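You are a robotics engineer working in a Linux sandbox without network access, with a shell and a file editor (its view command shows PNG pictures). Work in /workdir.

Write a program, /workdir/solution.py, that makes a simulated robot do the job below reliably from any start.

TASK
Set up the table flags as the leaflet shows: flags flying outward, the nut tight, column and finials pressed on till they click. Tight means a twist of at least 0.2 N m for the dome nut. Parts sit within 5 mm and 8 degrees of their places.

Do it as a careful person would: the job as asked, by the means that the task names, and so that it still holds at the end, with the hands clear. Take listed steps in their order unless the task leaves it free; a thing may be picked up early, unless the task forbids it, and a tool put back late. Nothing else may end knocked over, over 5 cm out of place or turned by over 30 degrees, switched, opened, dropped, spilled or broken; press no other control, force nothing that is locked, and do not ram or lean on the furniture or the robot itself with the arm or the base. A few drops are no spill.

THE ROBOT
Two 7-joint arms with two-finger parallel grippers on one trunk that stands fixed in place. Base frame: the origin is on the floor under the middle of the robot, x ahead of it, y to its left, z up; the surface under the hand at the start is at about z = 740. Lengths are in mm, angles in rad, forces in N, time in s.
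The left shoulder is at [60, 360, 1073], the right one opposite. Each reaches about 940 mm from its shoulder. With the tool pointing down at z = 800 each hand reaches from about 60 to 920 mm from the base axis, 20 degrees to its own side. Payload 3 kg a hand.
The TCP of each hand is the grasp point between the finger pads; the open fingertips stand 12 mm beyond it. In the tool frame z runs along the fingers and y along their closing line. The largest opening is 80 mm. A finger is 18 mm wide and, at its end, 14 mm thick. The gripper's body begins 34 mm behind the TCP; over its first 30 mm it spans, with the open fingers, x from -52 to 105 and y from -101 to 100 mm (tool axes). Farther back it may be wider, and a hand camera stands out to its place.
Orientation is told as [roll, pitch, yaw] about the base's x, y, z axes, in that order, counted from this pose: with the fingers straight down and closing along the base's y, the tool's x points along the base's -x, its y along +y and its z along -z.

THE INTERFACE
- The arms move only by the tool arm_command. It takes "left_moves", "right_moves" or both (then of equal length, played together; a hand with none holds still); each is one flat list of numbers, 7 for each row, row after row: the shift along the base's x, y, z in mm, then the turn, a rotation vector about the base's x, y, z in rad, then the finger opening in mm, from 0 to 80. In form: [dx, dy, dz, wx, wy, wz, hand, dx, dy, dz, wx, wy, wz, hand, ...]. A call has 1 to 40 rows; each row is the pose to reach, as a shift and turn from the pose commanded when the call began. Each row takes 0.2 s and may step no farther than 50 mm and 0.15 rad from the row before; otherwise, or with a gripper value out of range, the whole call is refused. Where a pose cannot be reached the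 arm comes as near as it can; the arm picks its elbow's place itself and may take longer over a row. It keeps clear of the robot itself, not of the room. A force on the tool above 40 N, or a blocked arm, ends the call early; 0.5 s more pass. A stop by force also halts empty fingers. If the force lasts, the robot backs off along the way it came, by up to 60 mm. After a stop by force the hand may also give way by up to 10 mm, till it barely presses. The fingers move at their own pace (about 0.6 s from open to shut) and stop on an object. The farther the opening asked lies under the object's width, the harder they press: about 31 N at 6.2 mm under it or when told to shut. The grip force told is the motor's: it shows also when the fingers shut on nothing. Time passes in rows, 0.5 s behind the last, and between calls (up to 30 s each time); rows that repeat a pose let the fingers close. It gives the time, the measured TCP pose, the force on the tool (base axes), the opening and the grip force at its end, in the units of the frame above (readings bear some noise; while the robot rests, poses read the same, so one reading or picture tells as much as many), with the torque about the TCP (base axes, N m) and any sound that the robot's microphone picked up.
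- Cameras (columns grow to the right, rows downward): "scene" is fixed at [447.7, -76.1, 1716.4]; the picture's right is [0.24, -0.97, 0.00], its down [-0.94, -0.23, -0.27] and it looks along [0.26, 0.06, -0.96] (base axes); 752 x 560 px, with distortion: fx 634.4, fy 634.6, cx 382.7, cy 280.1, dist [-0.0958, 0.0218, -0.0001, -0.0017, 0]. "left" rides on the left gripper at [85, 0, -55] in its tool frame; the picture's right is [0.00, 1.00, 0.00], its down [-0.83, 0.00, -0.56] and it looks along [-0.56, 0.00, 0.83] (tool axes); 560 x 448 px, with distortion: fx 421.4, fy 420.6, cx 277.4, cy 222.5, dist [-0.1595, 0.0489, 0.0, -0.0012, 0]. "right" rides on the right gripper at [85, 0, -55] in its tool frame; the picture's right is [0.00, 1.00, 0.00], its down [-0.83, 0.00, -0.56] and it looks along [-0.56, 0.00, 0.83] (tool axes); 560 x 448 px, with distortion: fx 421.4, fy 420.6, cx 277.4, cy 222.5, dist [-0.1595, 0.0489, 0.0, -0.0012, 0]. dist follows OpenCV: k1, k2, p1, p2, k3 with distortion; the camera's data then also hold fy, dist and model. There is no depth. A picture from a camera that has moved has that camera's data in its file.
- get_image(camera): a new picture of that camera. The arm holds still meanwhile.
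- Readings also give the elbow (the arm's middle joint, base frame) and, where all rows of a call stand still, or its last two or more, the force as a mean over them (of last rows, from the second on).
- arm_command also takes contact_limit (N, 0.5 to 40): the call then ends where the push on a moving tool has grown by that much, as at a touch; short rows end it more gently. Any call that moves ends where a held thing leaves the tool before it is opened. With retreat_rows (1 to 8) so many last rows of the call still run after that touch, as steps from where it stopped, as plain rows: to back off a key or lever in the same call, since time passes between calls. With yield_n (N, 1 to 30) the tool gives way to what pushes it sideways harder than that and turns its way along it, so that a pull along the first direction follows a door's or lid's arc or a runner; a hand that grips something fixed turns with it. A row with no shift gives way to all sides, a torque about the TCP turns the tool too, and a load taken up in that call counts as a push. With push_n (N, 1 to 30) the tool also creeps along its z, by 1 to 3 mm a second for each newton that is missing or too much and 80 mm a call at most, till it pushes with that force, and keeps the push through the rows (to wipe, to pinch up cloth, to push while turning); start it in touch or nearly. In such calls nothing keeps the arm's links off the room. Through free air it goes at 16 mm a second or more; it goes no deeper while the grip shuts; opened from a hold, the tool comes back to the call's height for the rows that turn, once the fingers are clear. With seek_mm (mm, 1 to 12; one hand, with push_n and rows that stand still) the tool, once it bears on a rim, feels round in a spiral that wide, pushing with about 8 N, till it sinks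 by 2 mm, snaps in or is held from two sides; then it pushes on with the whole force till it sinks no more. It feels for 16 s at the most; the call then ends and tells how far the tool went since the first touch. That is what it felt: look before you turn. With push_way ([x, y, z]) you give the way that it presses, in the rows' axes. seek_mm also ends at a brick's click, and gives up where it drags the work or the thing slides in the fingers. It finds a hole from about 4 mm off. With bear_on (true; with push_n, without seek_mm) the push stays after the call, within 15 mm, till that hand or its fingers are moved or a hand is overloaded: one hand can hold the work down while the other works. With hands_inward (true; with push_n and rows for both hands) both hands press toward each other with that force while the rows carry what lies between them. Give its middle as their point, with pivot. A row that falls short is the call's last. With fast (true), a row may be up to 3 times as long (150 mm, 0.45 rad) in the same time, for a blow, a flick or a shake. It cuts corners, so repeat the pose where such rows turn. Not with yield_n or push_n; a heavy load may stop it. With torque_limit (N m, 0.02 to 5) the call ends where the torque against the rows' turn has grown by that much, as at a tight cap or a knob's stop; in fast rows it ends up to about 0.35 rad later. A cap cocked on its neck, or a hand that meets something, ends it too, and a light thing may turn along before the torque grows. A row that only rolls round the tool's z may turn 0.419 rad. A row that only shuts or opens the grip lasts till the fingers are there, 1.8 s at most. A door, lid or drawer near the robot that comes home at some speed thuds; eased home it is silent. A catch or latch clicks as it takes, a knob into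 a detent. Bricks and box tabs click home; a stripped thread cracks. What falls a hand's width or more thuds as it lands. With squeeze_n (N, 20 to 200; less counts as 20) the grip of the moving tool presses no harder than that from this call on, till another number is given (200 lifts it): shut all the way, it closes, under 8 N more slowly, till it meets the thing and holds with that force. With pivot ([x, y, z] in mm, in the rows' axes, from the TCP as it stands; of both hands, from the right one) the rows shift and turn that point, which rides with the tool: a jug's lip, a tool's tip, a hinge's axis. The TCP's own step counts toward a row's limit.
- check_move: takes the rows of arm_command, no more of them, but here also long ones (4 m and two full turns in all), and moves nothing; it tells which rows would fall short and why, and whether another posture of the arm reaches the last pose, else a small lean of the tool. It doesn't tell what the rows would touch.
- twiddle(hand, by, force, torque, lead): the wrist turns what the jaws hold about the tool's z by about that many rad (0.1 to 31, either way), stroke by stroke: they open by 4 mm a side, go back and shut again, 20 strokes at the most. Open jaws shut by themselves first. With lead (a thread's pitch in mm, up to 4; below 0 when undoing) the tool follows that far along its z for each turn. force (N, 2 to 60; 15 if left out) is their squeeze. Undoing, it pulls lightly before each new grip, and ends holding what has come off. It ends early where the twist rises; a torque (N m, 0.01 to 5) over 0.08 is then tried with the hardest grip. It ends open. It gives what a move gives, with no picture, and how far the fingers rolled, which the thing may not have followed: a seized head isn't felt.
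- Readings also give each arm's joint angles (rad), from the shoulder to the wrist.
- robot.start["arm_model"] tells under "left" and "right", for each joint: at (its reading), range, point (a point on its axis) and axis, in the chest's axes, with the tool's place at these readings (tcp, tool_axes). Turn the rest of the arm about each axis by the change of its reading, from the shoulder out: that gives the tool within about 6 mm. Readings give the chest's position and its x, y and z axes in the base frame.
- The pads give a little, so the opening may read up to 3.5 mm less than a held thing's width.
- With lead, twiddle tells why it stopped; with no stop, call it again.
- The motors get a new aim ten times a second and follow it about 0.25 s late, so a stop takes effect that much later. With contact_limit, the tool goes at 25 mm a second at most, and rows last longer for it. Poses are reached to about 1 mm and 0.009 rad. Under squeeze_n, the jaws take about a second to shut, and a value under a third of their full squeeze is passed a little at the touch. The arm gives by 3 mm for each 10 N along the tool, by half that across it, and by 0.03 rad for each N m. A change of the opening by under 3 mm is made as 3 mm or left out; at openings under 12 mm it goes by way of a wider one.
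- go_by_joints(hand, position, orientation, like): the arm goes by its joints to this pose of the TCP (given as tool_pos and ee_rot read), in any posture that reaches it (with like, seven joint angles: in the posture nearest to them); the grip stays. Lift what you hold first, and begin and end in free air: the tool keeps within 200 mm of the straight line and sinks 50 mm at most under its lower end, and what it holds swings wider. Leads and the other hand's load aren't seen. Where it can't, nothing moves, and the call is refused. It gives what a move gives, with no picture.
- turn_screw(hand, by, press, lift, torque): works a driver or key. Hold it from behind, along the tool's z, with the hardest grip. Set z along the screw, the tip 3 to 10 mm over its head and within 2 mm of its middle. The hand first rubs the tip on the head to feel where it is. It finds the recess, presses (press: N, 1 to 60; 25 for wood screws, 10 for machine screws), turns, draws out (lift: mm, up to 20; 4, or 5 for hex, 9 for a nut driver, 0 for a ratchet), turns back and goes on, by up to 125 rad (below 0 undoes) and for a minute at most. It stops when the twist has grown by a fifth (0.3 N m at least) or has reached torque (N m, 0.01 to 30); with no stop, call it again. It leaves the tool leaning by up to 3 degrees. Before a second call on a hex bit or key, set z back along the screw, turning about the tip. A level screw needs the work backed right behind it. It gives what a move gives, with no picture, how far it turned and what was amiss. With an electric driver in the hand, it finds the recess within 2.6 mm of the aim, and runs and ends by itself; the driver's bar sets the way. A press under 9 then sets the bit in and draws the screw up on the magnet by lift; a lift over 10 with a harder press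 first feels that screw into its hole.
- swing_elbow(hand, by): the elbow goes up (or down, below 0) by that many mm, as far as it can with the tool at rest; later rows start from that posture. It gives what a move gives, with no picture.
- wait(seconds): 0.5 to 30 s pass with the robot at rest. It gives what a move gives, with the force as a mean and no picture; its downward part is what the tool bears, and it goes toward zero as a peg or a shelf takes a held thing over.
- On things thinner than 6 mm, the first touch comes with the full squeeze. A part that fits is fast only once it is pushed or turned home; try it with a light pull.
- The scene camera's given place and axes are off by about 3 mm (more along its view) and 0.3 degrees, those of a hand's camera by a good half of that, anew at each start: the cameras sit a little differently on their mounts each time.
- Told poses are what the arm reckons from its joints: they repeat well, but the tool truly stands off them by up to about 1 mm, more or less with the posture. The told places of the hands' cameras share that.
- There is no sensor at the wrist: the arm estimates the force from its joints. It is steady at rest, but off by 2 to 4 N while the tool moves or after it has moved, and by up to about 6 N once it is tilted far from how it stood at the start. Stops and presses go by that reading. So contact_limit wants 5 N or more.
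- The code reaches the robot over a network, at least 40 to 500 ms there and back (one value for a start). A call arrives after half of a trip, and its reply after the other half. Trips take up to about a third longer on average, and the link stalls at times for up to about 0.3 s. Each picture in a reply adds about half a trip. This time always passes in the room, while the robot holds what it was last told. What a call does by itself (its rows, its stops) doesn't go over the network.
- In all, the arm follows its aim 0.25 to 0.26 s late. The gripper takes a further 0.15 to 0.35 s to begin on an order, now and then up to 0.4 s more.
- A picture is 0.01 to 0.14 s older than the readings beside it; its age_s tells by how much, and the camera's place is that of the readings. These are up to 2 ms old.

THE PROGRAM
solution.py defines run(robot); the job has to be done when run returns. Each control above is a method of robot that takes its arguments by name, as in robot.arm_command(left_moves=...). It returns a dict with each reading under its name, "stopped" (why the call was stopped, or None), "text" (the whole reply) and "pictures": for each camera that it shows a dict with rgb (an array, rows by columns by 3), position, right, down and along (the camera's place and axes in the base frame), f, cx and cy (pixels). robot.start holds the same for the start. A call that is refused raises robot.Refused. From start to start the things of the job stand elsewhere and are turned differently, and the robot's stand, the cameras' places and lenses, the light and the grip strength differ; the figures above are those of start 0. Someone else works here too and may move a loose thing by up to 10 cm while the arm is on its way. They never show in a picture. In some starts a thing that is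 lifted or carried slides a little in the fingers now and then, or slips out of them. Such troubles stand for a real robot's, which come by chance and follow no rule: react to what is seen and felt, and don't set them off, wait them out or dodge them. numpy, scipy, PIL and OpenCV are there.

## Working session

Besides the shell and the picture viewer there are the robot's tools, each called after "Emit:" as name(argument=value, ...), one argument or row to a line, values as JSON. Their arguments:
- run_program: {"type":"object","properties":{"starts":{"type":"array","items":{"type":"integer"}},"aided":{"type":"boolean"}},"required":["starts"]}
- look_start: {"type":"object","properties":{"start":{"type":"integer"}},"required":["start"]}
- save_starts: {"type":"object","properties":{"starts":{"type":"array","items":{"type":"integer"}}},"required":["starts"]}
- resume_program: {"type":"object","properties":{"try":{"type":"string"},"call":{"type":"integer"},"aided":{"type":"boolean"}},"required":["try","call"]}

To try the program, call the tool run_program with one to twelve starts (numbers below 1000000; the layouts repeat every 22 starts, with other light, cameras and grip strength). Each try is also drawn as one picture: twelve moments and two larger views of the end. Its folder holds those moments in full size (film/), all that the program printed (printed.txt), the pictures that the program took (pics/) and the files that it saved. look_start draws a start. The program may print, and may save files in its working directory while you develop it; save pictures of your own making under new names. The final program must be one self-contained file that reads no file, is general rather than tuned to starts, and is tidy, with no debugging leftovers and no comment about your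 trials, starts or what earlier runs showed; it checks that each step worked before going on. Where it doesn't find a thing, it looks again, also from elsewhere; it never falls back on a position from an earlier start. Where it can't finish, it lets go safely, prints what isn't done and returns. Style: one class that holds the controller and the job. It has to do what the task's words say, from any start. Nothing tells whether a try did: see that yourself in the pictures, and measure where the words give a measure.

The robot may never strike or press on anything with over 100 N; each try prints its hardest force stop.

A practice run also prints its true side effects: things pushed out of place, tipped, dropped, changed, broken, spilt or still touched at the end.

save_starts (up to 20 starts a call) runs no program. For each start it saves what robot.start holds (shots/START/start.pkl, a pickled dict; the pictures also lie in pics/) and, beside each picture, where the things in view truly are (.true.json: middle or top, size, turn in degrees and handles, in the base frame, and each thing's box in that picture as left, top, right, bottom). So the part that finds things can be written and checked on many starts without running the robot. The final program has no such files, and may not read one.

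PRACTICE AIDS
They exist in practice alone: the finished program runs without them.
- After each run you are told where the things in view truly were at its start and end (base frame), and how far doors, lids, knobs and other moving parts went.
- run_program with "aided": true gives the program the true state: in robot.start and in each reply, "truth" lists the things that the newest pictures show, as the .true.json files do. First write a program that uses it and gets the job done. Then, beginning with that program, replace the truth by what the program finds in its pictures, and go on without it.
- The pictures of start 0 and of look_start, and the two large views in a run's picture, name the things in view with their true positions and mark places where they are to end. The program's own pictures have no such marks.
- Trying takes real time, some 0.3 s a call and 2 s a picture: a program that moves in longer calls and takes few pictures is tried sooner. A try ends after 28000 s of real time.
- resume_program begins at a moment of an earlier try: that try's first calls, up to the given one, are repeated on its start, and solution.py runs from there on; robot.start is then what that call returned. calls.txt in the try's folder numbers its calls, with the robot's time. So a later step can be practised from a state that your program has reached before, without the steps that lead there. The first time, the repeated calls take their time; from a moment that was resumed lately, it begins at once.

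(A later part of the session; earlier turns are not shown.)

View /workdir/v/a.png

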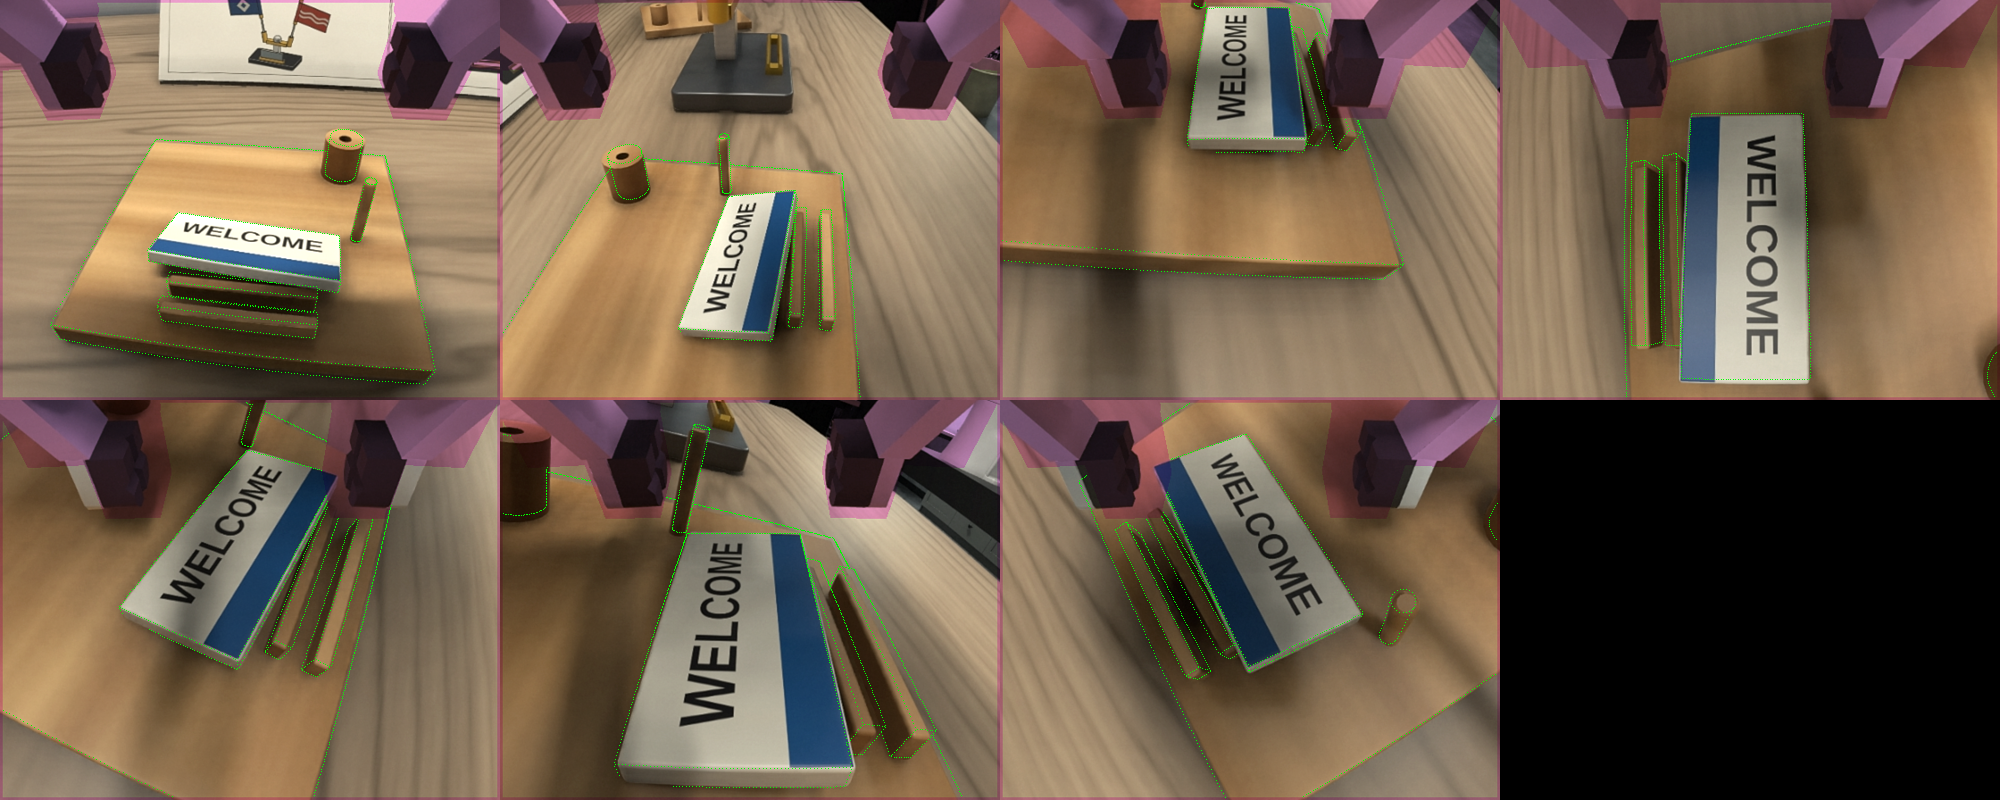

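```bash
cd /workdir && cat src/a_head.py && cat src/d_room.py
```

```text
"""Sets up the table flag stand as its leaflet shows.

Lengths are in mm, angles in degrees unless a name says otherwise, and poses are 4x4 matrices
in the robot's base frame. Things are found by fitting their shapes to the edges in pictures.
"""
from collections import Counter
from contextlib import contextmanager
from functools import partial
from itertools import product
from types import SimpleNamespace as Record

import cv2
import numpy as np
from numpy.linalg import inv, norm
from scipy.spatial import KDTree
from scipy.spatial.distance import cdist
from scipy.spatial.transform import Rotation

TABLE = 740.0
HANDS = ("left", "right")
SIDE = {"left": 1, "right": -1}
OTHER = {"left": "right", "right": "left"}
UP = np.array([0.0, 0.0, 1.0])
SAME = np.eye(4)


def shift(x=0.0, y=0.0, z=0.0):
    pose = np.eye(4)
    pose[:3, 3] = x, y, z
    return pose


def turn(x=0.0, y=0.0, z=0.0):
    """The turn by a rotation vector."""
    return motion([0, 0, 0, x, y, z])


def motion(six):
    """Poses from rows of a shift and a rotation vector."""
    six = np.asarray(six, float)
    pose = np.tile(SAME, six.shape[:-1] + (1, 1))
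    pose[..., :3, :3] = Rotation.from_rotvec(six[..., 3:], degrees=True).as_matrix()
    pose[..., :3, 3] = six[..., :3]
    return pose


def rotation_vector(pose):
    return Rotation.from_matrix(pose[..., :3, :3]).as_rotvec(degrees=True)


def carry(pose, points):
    """The points as moved by a pose, or by each of a stack of poses."""
    if pose.ndim == 3:
        return points @ pose[:, :3, :3].transpose(0, 2, 1) + pose[:, None, :3, 3]
    return np.asarray(points, float) @ pose[:3, :3].T + pose[:3, 3]


def altered(record, **changes):
    return Record(**{**vars(record), **changes})


def first(items):
    return items[0]


def best_of(found):
    """The best of some scores and poses."""
    return max(found, key=first, default=(0, None))


def heading(vector):
    return np.degrees(np.arctan2(vector[1], vector[0]))


def wrap(angle):
    return (angle + 180) % 360 - 180


def unit(vectors):
    return vectors / np.maximum(norm(vectors, axis=-1, keepdims=True), 1e-9)


def spread(points, count):
    """So many of the points, far apart."""
    chosen, gaps = [], norm(points - points.mean(0), axis=1)
    for _ in range(int(count)):
        chosen.append(points[gaps.argmax()])
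        gaps = np.minimum(gaps, norm(points - chosen[-1], axis=1))
    return np.array(chosen)


def grid(**spans):
    """All small motions with the named coordinates within (reach, step)."""
    axes = []
    for name in ("x", "y", "z", "rx", "ry", "rz"):
        reach, step = spans.get(name, (0, 1))
        axes.append(np.arange(-round(reach / step), round(reach / step) + 1) * float(step))
    return np.stack(np.meshgrid(*axes, indexing="ij"), -1).reshape(-1, 6)


# The hand: the tool pointing down, the camera's mount, and the straight edges of an open pad.
DOWN = turn(y=180)
MOUNT = shift(85, 0, -55) @ turn(y=-34.216) @ turn(z=90)
PAD_EDGES = np.array([[[9, 42, 9.39], [9, 48, 9.55]], [[9, 49.28, 8.5], [9, 49.36, -4]],
                      [[7, 48.34, -5.5], [-7, 48.33, -5.5]], [[-9, 47.5, -5.32], [-9, 42, -5.16]]])

# Boxes round the left hand (the right one is its mirror image) and balls round its wrist, in the tool's frame.
HAND_BOXES = np.array([[[-22, -104, -60], [22, 104, -34]], [[-32, -104, -100], [32, 104, -60]],
                       [[-52, -16, -66], [-20, 16, -34]], [[66, -18, -88], [112, 18, -40]],
                       [[20, -18, -100], [90, 18, -60]], [[-35, 0, -150], [35, 92, -100]],
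                       [[-20, -85, -126], [20, 0, -100]]], float)
WRIST_BALLS = np.array([[0, 0, z] for z in (-120, -150, -180, -210, -250)], float)
SHOULDER = {h: np.array([60.0, 360 * SIDE[h], 1073]) for h in HANDS}
UPPER_ARM, FOREARM, FOREARM_CRANK, WRIST_BACK, WRIST_ASIDE = 326.6, 392.8, 12.1, 207, 88
PARK = {h: shift(380, 360 * SIDE[h], 1090) @ DOWN for h in HANDS}
UNWIND = {h: shift(232) @ PARK[h] for h in HANDS}  # where the upper arm stands upright
UNWOUND = np.array([0, 0, 0, 2.02, 0, 1.12, 0])  # the joint angles there, in rad
SURVEY = ((510, 300, 10, 0), (510, 70, 10, 0), (790, 70, -27, 180), (790, 270, -27, 180))  # x, y, lean, yaw

# Pictures: the mix of channels in which edges are sought, the slope of a faint edge, how a loose thing may move, and
# the score from which the shiny parts count as seen.
TONES = np.array([[0.33, 0.34, 0.33], [0.9, 0, -0.9], [0.5, -1, 0.5]], np.float32).T
FAINT = 0.3
ON_TABLE = (20, 20, 0.001, 0.001, 0.001, 20)
LEAST_SCORE = {"column": 0.13, "nut": 0.13, "pole": 0.2}

# The kit: where parts sit on the base, whose front is its -y side, and on the holders.
STEPS = ("column", "yoke", "nut", "left pole", "right pole", "left flag", "right flag", "left finial", "right finial",
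         "sign")
BASE_SEATS = {"column": shift(0, 12, 18), "yoke": shift(0, 12, 63), "nut": shift(0, 12, 75), "sign": shift(0, -34, 18)}
POLE_SEAT = shift(44.8, 0, 5.6) @ turn(y=12)  # on the yoke
COLLAR_TOP, POLE_SHOULDER = 100.0, 178.0
HOLDER_SOCKET = {h: shift(45 * SIDE[h], 48, 12) for h in HANDS}
HOLDER_PIN = {h: shift(50 * SIDE[h], -5, 12) @ turn(z=90 + 90 * SIDE[h]) for h in HANDS}
HOLDER_SLOT = shift(0, -52, 12)
CLICKING = ("column", "finial")
PERIOD = {"column": 90, "yoke": 180, "sign": 180, "nut": 1, "finial": 1, "pole": 1}  # turns that leave a shape as it is

# How each kind of part is held and put in: where it is gripped, the opening on the way to it, how far above its seat
# it can first touch, and under which height it has gone in.
HANDLING = {"base": Record(spot=(0, 12, 26), opening=26),
            "column": Record(spot=(0, 0, 31.5), opening=36, mouth=14, home=7),
            "yoke": Record(spot=(0, 0, 8), opening=36, mouth=21, home=4),
            "nut": Record(spot=(0, 0, 8), opening=41, mouth=9, home=7.5),
            "pole": Record(spot=(0, 0, 160), opening=22, mouth=34, home=15),
            "flag": Record(spot=(0, 0, 60), opening=28, mouth=90, home=15),
            "finial": Record(spot=(0, 0, 9.5), opening=29, mouth=12, home=6),
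            "sign": Record(spot=(0, 0, 35.5), opening=22, mouth=11, home=6)}
OTHER_SPOTS = {"yoke": [(1, shift(-16)), (1, shift(8))], "finial": [(4, shift(z=4.5))], "sign": [(8, shift(-31))]}
TIP_SPOTS = {"column": [(shift(z=40), [0]), (shift(z=55), [0]), (shift(z=64.5), range(0, 90, 15))],
             "nut": [(shift(z=13), [0])],
             "yoke": [(POLE_SEAT @ shift(z=27), range(0, 360, 20))], "finial": [(shift(z=19), [0])]}
PLAY = {"yoke": Record(angle=1.7, spot=(50, 0, 35), opening=36, shut=15),
        "flag": Record(angle=4, spot=(42, 0, 75), opening=76, shut=4)}  # how a part is turned back into line
TRIALS = ((0, 0), (1.3, 0), (-1.3, 0), (0, 1.3), (0, -1.3), (0, 0), (2.7, 0), (-2.7, 0), (4.4, 0), (-4.4, 0),
          (1.5, 1.5), (-1.5, -1.5), (6.3, 0), (-6.3, 0))  # along and across the pads

# Fallen parts: the turns about x and z in which they come to rest, the flat one first; the turn end for end after which
# they look much the same; where they are gripped from the side, how far the fingertips reach past that spot, and the
# shifts and skews of the spot that do for moving them about.
RESTS = {"column": [(90, 0), (0, 0)], "yoke": [(93, 0), (45, 0), (0, 0)], "finial": [(91, 0), (0, 0)],
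         "nut": [(roll, 0) for roll in (90, 126, 161, 180, 0)],
         "pole": [(roll, 0) for roll in (92, 88, 99, 81, 108, 72)],
         "flag": [*product((90, -90), (-2, -20, 20)), *product((0, 30, -30, 55, -55), [0])],
         "sign": [(roll, 0) for roll in (90, 108, 72, 45, 0)]}
LEANS = [(roll, 0) for roll in (22, 45, 67, 108, 153, 180)]
END_FOR_END = {kind: shift(z=2 * waist) @ turn(x=180) for kind, waist in
               {"column": 22.3, "yoke": 6, "nut": 5.9, "pole": 94, "flag": 37.5, "finial": 14.5, "sign": 18}.items()}
ACROSS, FACES = turn(y=-90), [turn(z=180) @ turn(x=a) for a in (90, -90)]
SKEWS = (-45, -25, 25, 45)
LYING = {"column": Record(spots=[shift(z=9) @ ACROSS], reach=7, shifts=(-12, 15, 38), skews=(*SKEWS, 90)),
         "yoke": Record(spots=[POLE_SEAT @ shift(z=18) @ turn(z=a) @ ACROSS for a in (90, -90)], reach=6.5, shifts=[16],
                        skews=[90]),
         "nut": Record(spots=[shift(z=-4) @ ACROSS], reach=8, shifts=(10, 20), skews=(-25, 25, 90)),
         "pole": Record(spots=[shift(z=94) @ ACROSS], reach=5.3, shifts=(-75, -50, -25, 25, 50, 75), skews=SKEWS),
         "flag": Record(spots=[shift(70, 0, 37.5) @ face for face in FACES], reach=3, shifts=(-25, 35, 70), skews=()),
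         "finial": Record(spots=[shift(z=-4) @ ACROSS], reach=5.5, shifts=(12, 24), skews=(*SKEWS, 90)),
         "sign": Record(spots=[turn(z=a) @ shift(36, 0, 18) @ face for a in (0, 180) for face in FACES], reach=2.7,
                        shifts=(36, 72), skews=SKEWS)}
THREAD = 2190  # the nut's turn from the top of its thread down
TWIST, LEAST_TWIST = 0.3, 0.25  # the N m that it is tightened with, the latter where the fingers slide round it
STAND_HANDLE, NUT_OPENING = shift(0, 12, 88.5), 33.5  # where the whole stand is gripped, and what just clears the nut
BRUSH = -3  # the least gap to plan with, as the arm is a little slimmer than its boxes and balls
LOW, HIGH = TABLE + 64, 1300  # the tool stays under these heights, with the base and otherwise

Mishap = RuntimeError  # a step went wrong, and the table has to be looked at again


class FlagStandJob:
    """The controller of the two arms and the job that they do."""

    def __init__(self, robot):
        self.robot = robot
        self.setbacks = Mishap, ValueError, robot.Refused
        self.opening = {h: 80.0 for h in HANDS}  # as asked for
        self.gripped = {h: 80.0 for h in HANDS}  # as the fingers came to rest
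        self.offset = {h: np.zeros(3) for h in HANDS}  # from told tool places to those of the cameras
        self.mount = {h: MOUNT for h in HANDS}
        self.held = {h: None for h in HANDS}
        self.tool, self.table_colour = {}, {}
        self.things = self.make_things()
        self.corner = None  # of the table, at the front right
        self.site = None  # where the base is to stand
        self.giver = None  # the hand that holds a part out to the other, with the points that it takes up
        self.balked = []  # poses of the tool in which a grip has failed
        self.turned, self.tight = 0, False  # the nut
        self.sweeps = 0
        self.reading, self.heard, self.idle = None, "", 0.0
        self.note(robot.start)

    # ------------------------------------------------------------ room and reach

    def known(self, but=()):
        return [t for t in self.things.values() if t.pose is not None and all(t is not other for other in but)]

    def obstacles(self, but=()):
        """Points on all known things, and on a fence before whatever stands to the left of the kit."""
        clouds = [carry(t.pose, t.points) for t in self.known(but)]
        edge = max([450] + [carry(t.pose, t.points)[:, 1].max() + 30 for t in self.known() if t.kind == "holder"])
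        fence = np.r_[grid(x=(200, 20), z=(90, 15))[:, :3] + [820, edge, TABLE + 90],
                      grid(x=(200, 20), y=(80, 20))[:, :3] + [820, edge + 80, TABLE + 180]]
        return np.asfortranarray(np.concatenate([fence, *clouds] + ([self.giver.points] if self.giver else [])))

    def holding(self, thing):
        """The hand that holds the thing, or None."""
        return next((hand for hand in HANDS if self.held[hand] is thing), None)

    @staticmethod
    def hand_boxes(hand):
        return np.sort(HAND_BOXES * [1, SIDE[hand], 1], axis=1)

    @staticmethod
    def finger_boxes(width):
        half = width / 2
        boxes = np.array([[[-9.5, half, -7], [9.5, half + 14, 12]], [[-12, half, -34], [12, half + 27, -7]]])
        return np.r_[boxes, np.sort(boxes * [1, -1, 1], axis=1)]

    @staticmethod
    def box_gaps(points, boxes):
        """How far each point is from the nearest of the boxes; below 0 inside."""
        out = np.array([np.maximum(boxes[:, :1, i] - points[:, i], points[:, i] - boxes[:, 1:, i]) for i in range(3)])
        return (np.sqrt(np.square(np.maximum(out, 0)).sum(0)) + np.minimum(out.max(0), 0)).min(0)

    def gaps_to(self, thing, points):
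        return self.box_gaps(carry(inv(thing.pose), points), thing.boxes)

    def least_gap(self, boxes, pose, points, most=30):
        """How near the points come to the boxes at this pose, or most if they stay farther off."""
        local = pose[:3, :3].T @ (points.T - pose[:3, 3:])
        near = ((local > boxes[:, 0].min(0)[:, None] - most) & (local < boxes[:, 1].max(0)[:, None] + most)).all(0)
        return self.box_gaps(local[:, near].T, boxes).min(initial=most)

    @staticmethod
    def attitude(hand, tool):
        """The tool's lean from straight down as a rotation vector, its yaw as the wrist counts it, and its bearing."""
        axis = np.array([tool[1, 2], -tool[0, 2], 0])
        lean = unit(axis) * np.degrees(np.arctan2(norm(axis), -tool[2, 2]))
        bearing = heading(tool[:3, 3] - SHOULDER[hand])
        middle = bearing - 45 * SIDE[hand]
        return lean, middle + wrap(heading(-(turn(*-lean) @ tool)[:, 0]) - middle), bearing

    def upright(self, hand, tool):
        """The pose without its lean."""
        return shift(*tool[:3, 3]) @ turn(z=self.attitude(hand, tool)[1]) @ DOWN

    def way(self, hand, start, goal):
        """The way between two poses as a function of its shares, with its length and its angle."""
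        (lean, yaw, _), (end_lean, end_yaw, _) = self.attitude(hand, start), self.attitude(hand, goal)
        span = np.r_[goal[:3, 3] - start[:3, 3], end_lean - lean]

        def at(share):
            return motion(np.r_[start[:3, 3], lean] + share * span) @ turn(z=yaw + share * (end_yaw - yaw)) @ DOWN
        return at, norm(span[:3]), norm(span[3:]) + abs(end_yaw - yaw)

    @staticmethod
    def posture(hand, tool, roll=None):
        """How the arm stands for a pose of the tool and an angle of the last joint.

        Plans go by the angle that puts the wrist straight between shoulder and tool.
        """
        axis, flange = tool[:3, 2], carry(tool, [0, 0, -WRIST_BACK]) - SHOULDER[hand]
        across = np.array([-flange[1], flange[0], 0]) @ tool[:3, :3] / np.hypot(*flange[:2])
        angle = np.arctan2(*across[:2]) if roll is None else -SIDE[hand] * np.radians(roll)
        ahead, hinge = np.array([[-np.cos(angle), np.sin(angle)], [np.sin(angle), np.cos(angle)]]) @ tool[:3, :2].T
        wrist = flange - WRIST_ASIDE * ahead
        stretch = norm(wrist)
        cosine = (FOREARM ** 2 + stretch ** 2 - UPPER_ARM ** 2) / (2 * FOREARM * stretch)
        splay = np.arccos(min(cosine, 1)) + np.radians(FOREARM_CRANK)
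        skew = np.arcsin(wrist @ hinge / stretch)
        bend = np.arctan2(wrist @ ahead, wrist @ axis) - np.arccos(min(np.cos(splay) / np.cos(skew), 1))
        return Record(wrist=wrist + SHOULDER[hand], forearm=np.cos(bend) * axis + np.sin(bend) * ahead,
                      inward=-SIDE[hand] * hinge, stretch=stretch, bend=np.degrees(bend), swing=abs(skew) / splay,
                      roll=wrap(45 - SIDE[hand] * np.degrees(angle)) - 45,
                      sideways=abs(np.degrees(np.arcsin(across[2]))))

    def linkage(self, hand, joints):
        """The tool's pose at these joint angles in rad, and how each joint shifts and turns it."""
        model = self.robot.start["arm_model"][hand]
        pose, points, axes = shift(*self.reading["chest position"]), [], []
        for point, axis, angle in zip(model["point"], model["axis"], np.degrees(joints - model["at"])):
            points.append(carry(pose, point))
            axes.append(pose[:3, :3] @ axis)
            pose = pose @ motion([*point, *np.multiply(angle, axis)]) @ inv(shift(*point))
        pose = pose @ np.r_[np.c_[np.transpose(model["tool_axes"]), model["tcp"]], SAME[3:]]
        return pose, np.c_[np.cross(axes, pose[:3, 3] - points), np.degrees(axes)].T

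    def strain(self, hand, tool, slack=0):
        """How awkward a pose is for the arm; infinite if it is out of reach."""
        arm = self.posture(hand, tool)
        if not (230 < arm.stretch < 717.5 + slack / 2 and arm.bend > -15 - slack and arm.swing < 0.6 + slack / 50
                and arm.sideways < min(10 + max(arm.bend, 0) / 2, 40) + slack):
            return np.inf
        _, yaw, bearing = self.attitude(hand, tool)
        if abs(yaw - bearing + 45 * SIDE[hand]) > 148 + slack:
            return np.inf
        return max(0, (arm.stretch - 650) / 12, (arm.stretch - 690) / 2.5) + abs(yaw - bearing) / 90 + arm.sideways / 15

    def clearance(self, hand, tool, width, points, load=None):
        """How near the arm comes to the points or the table; the load is a held thing's boxes and grip."""
        body = self.hand_boxes(hand)
        gaps = [self.least_gap(np.r_[body, self.finger_boxes(width)], tool, points),
                (body * tool[2, :3]).min(1).sum(1).min() + tool[2, 3] - TABLE]
        if load:
            gaps.append(self.least_gap(load[0], tool @ load[1], points))
        return min(*gaps, self.arm_gap(hand, tool, points))

    def arm_gap(self, hand, tool, points, roll=None):
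        """How near wrist and forearm come to the points."""
        arm = self.posture(hand, tool, roll)
        forearm = arm.wrist - np.outer(range(0, 250, 50), arm.forearm)
        balls = np.r_[carry(tool, WRIST_BALLS), forearm, forearm + 75 * arm.inward]
        near = ((points > balls.min(0) - 90) & (points < balls.max(0) + 90)).all(1)
        return (cdist(points[near], balls) - np.repeat([51, 62, 64], 5)).min(initial=30)

    def clear_share(self, hand, goal):
        """The share of the way to a pose that the arm can go before the posture it drifts into costs it room."""
        at, length, angle = self.way(hand, self.tool[hand], goal)
        joints, points = self.joints(hand), self.obstacles(self.held.values())
        steps = int(length / 10 + angle / 1.5) + 1
        for step in range(steps):
            tool = at((step + 1) / steps)
            pose, effect = self.linkage(hand, joints)
            joints += np.linalg.pinv(effect) @ np.r_[(tool - pose)[:3, 3], rotation_vector(tool @ inv(pose))]
            gap = self.arm_gap(hand, tool, points, np.degrees(joints[6]))
            if gap < 11 and gap < self.arm_gap(hand, tool, points) - 3:
                return max(step, 1) / steps
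        return np.inf

    def is_free(self, hand, start, goal, spare_at):
        """Whether the way between two poses is within reach and has room to spare."""
        at, length, angle = self.way(hand, start, goal)
        share = 1.0
        while share > 0:
            tool = at(share)
            spare = spare_at(tool) if self.strain(hand, tool, slack=10) < np.inf else -1
            if spare < 0:
                return False
            share -= (spare + 6) / (length + 2.2 * angle + 1)
        return True

    def detours(self, hand, trees, ceiling):
        """Poses to try on the way: first those above both ends, then ones near any pose reached so far."""
        ends = [tree[0][0] for tree in trees]
        for rise, end in product((0, 16, 60, 120, 200, 280, 360), ends):
            yield shift(z=min(rise, ceiling - end[2, 3])) @ end
        random = np.random.default_rng(0)
        for _ in range(1500 if ceiling > LOW else 150):
            tree = min(trees, key=len)
            pose = tree[-1 - int(len(tree) * random.random() ** 2)][-1]
            size = random.choice([8, 25, 70])
            lean, yaw, _ = self.attitude(hand, pose)
            place = pose[:3, 3] + size * (random.normal(size=3) + 0.6 * (UP + unit(SHOULDER[hand] - pose[:3, 3])))
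            if ceiling > LOW:
                lean = lean * (1 - size / 150) + size / 10 * random.normal(size=3) * [1, 1, 0]
            place[2] = np.clip(place[2], min(end[2, 3] for end in ends), ceiling)
            yield motion([*place, *lean]) @ turn(z=yaw + size / 3 * random.normal()) @ DOWN

    def route(self, hand, start, goal, width, points, load=None, ceiling=HIGH, inside=-np.inf):
        """The poses of a free way to the goal, or None.

        Away from its ends it keeps above the small parts, and so far inside the table's edges.
        """
        corners = np.array([[0, 0, 12.0]])
        if load:
            corners = carry(load[1], [corner for box in load[0] for corner in product(*box.T)])

        def measure(tool):
            return np.array([self.clearance(hand, tool, width, points, load), carry(tool, corners)[:, 2].min() - TABLE,
                             self.inland(tool[:3, 3]) if load else 0])

        def spare_at(tool):
            wanted = [had - [1.5, 4, 8] + [0.08 * norm((tool - end)[:3, 3]), 0.5 * norm((tool - end)[:2, 3]), 0]
                      for end, had in ends]
            return (measure(tool) - np.min([most, *wanted], 0)).min()

        def apart(pose, path):
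            return norm((pose - path[-1]) * [90, 90, 90, 1])

        most, least = ([14, 75, inside], BRUSH - 2) if ceiling > LOW else ([7, 4, inside], 6)
        ends = [(end, measure(end)) for end in (start, goal)]
        if ends[1][1][0] < least:
            return None
        if norm((goal - start)[:2, 3]) < 80:
            most[1] = min(had[1] for _, had in ends) - 4
        trees = [[start]], [[goal]]
        for pose in self.detours(hand, trees, ceiling):
            joined = []
            for tree in trees:
                path = min(tree, key=partial(apart, pose))
                if self.is_free(hand, path[-1], pose, spare_at):
                    tree.append(path + [pose])
                    joined.append(tree[-1])
            if len(joined) == 2:
                ahead, path = joined[0][1:] + joined[1][-2::-1], [start]
                while ahead:
                    skip = next(i for i in reversed(range(len(ahead)))
                                if i == 0 or self.is_free(hand, path[-1], ahead[i], spare_at))
                    path.append(ahead[skip])
                    ahead = ahead[skip + 1:]
                return path[1:]
        return None

    # --------------------------------------------------------------- choosing grips

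    @staticmethod
    def spins(thing):
        """The turns that leave the gripped part of a thing as it is."""
        if thing.kind == "base":
            return [SAME]
        return [turn(z=yaw) for yaw in np.arange(0, 360, 360 if thing.kind == "sign" else max(thing.period, 15))]

    def grasps(self, thing, rough=False):
        """The ways to hold a thing, each as a cost and the tool's pose in the thing's frame.

        Rough ones do for moving a thing about the table, but not for fitting it.
        """
        yaws = {"base": (0, 90, 180, 270), "flag": (-18, 18, 162, 198), "sign": (0, 180)}.get(thing.kind, (0,))
        spots = [(0, shift(*HANDLING[thing.kind].spot) @ turn(z=yaw), 0) for yaw in yaws]
        spots += [(cost, move @ spot, 0) for cost, move in OTHER_SPOTS.get(thing.kind, ()) for _, spot, _ in spots]
        if rough:
            spots += [(4 + spot[2, 3] / 20, spot @ turn(z=yaw), 7) for spot, yaws in TIP_SPOTS.get(thing.kind, ())
                      for yaw in yaws]
        floor = 18 if thing.kind == "base" else 0
        result = []
        for (cost, spot, corner), tilt in product(spots, np.arange(-50, 51, 2.5 if rough else 10)):
            grasp = spot @ turn(y=tilt) @ shift(corner * np.sin(np.radians(tilt)), 0, 5.5) @ DOWN
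            lowest = carry(grasp, [[9.5, 0, 12], [-9.5, 0, 12]])[:, 2].min()
            grasp = shift(z=max(0, floor + 1.5 - lowest)) @ grasp
            if self.least_gap(HAND_BOXES, grasp, thing.points) > 2:
                result.append((cost + abs(tilt) / 4, grasp))
        return sorted(result, key=first)

    @staticmethod
    def side_grasps(thing, rough=False):
        """The same for a thing that lies. Rough ones leave no room for the other hand, and may take it askew."""
        lying, result = LYING[thing.kind], []
        spots = [(0, spot) for spot in lying.spots]
        if rough:
            spots = []
            for spot, yaw in product(lying.spots, (0, 180)):
                middle = carry(inv(spot), thing.middle)[0]
                spots += [(5 * abs(x - middle) / thing.radius, spot @ shift(x) @ turn(z=yaw))
                          for x in (0, *lying.shifts)]
                spots += [(5 + abs(skew) % 90 / 6 + abs(aside) / 2,
                           spot @ shift(middle) @ turn(z=yaw + skew) @ shift(aside))
                          for skew in lying.skews for aside in ((0, -6, 6) if skew == 90 else [0])]
        most = 90 if thing.kind == "nut" else 50
        for (cost, spot), tilt in product(spots, range(-most, most + 1, 10) if rough else range(-20, 21, 5)):
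            corner = 9.5 * np.sin(np.radians(tilt))
            grasp = spot @ shift(-corner * rough, 0, abs(corner) - lying.reach) @ turn(y=tilt) @ shift(z=12) @ DOWN
            if rough or abs(corner) < 0.45 * lying.reach or abs(tilt) <= 10:
                result.append((cost + (1.5 if rough else 3) * abs(corner), grasp))
        return sorted(result, key=first)

    def rough_grasps(self, thing):
        return (self.side_grasps if self.lies(thing) else self.grasps)(thing, rough=True)

    @staticmethod
    def lies(thing):
        return thing.kind in LYING and bool(thing.pose[2, 2] < 0.7)

    def opening_for(self, thing, grasp):
        if not self.lies(thing):
            return HANDLING[thing.kind].opening
        points = np.abs(carry(inv(grasp), thing.points))
        return min(round(2 * points[(points[:, 0] < 11) & (points[:, 1] < 41), 1].max(initial=0)) + 10, 80)

    def easiest(self, hand, thing, poses, grasp, points, lift, bound):
        """The cost and the pose that suit the arm best, if it holds the thing so there and lift mm above."""
        best = bound, None
        opening = self.opening_for(thing, grasp)
        for pose in poses:
            tool = pose @ grasp
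            raised = shift(*lift * self.way_up(pose)) @ tool
            tip = tool[2, 3] + 12 * tool[2, 2] - np.abs(tool[2, :2]) @ [9, opening / 2 + 10]
            strain, squeeze = 0, np.interp(tip - TABLE, (-3, 0), (15, 0), left=np.inf)
            for at in (tool, raised, tool @ shift(z=-25), (tool + raised) / 2):
                strain = max(strain, self.strain(hand, at, slack=0 if at is tool else 4))
                if strain + squeeze < best[0]:
                    gap = self.clearance(hand, at, opening, points)
                    squeeze = max(squeeze, np.interp(gap, (BRUSH, 4, 16), (24, 6, 0), left=np.inf))
                if strain + squeeze >= best[0]:
                    break
            else:
                balks = sum(norm((np.abs(tool) - np.abs(other)) * [25, 25, 25, 1]) < 10 for other in self.balked)
                balks += not self.giver and self.least_gap(self.finger_boxes(opening)[::2], tool, points) < 0
                best = min(best, (strain + squeeze + 20 * balks, pose), key=first)
        return best

    def drawn_back(self, hand, tool, thing, opening):
        """The pose behind that of the tool at a thing, as far back as there is room."""
        points = self.obstacles([thing])
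        return max((tool @ shift(z=-back) for back in (45, 35, 25)),
                   key=lambda pose: min(10, self.clearance(hand, pose, opening, points)))

    def plan(self, thing, targets, hands=HANDS, lift=20, grasps=None, ignore=()):
        """The best hand and grip to take a thing from where it is to one of the targets, or None."""
        best = Record(cost=np.inf)
        giver, here = self.giver, self.obstacles([thing])
        with self.imagining():
            self.giver = None
            there = self.obstacles([thing, *ignore])
        sources = [thing.pose @ spin for spin in self.spins(thing)]
        targets = [target @ spin for target in targets for spin in self.spins(thing)]
        if giver:
            hands = [OTHER[giver.hand]]
        elif self.holding(thing):
            hands, grasps = [self.holding(thing)], [(0, inv(thing.grip))]
        for (cost, grasp), hand in product(grasps or self.grasps(thing), hands):
            if cost >= best.cost:
                break
            taking, source = (0, thing.pose) if self.held[hand] is thing else \
                self.easiest(hand, thing, sources, grasp, here, self.lift_out(thing), best.cost - cost)
            if source is None:
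                continue
            putting, target = self.easiest(hand, thing, targets, grasp, there, lift, best.cost - cost - taking)
            if target is not None:
                best = Record(cost=cost + taking + putting, hand=hand, grasp=grasp, source=source, target=target)
        return best if best.cost < np.inf else None

    @staticmethod
    def way_up(pose):
        """The direction in which a thing is lifted."""
        return pose[:3, 2] if pose[2, 2] > 0.95 else UP

    @staticmethod
    def lift_out(thing):
        """How far a thing has to be raised to be free of what it stands in."""
        return {"pole": 36, "flag": 46, "sign": 22, "base": 9}.get(thing.kind, 12)
```

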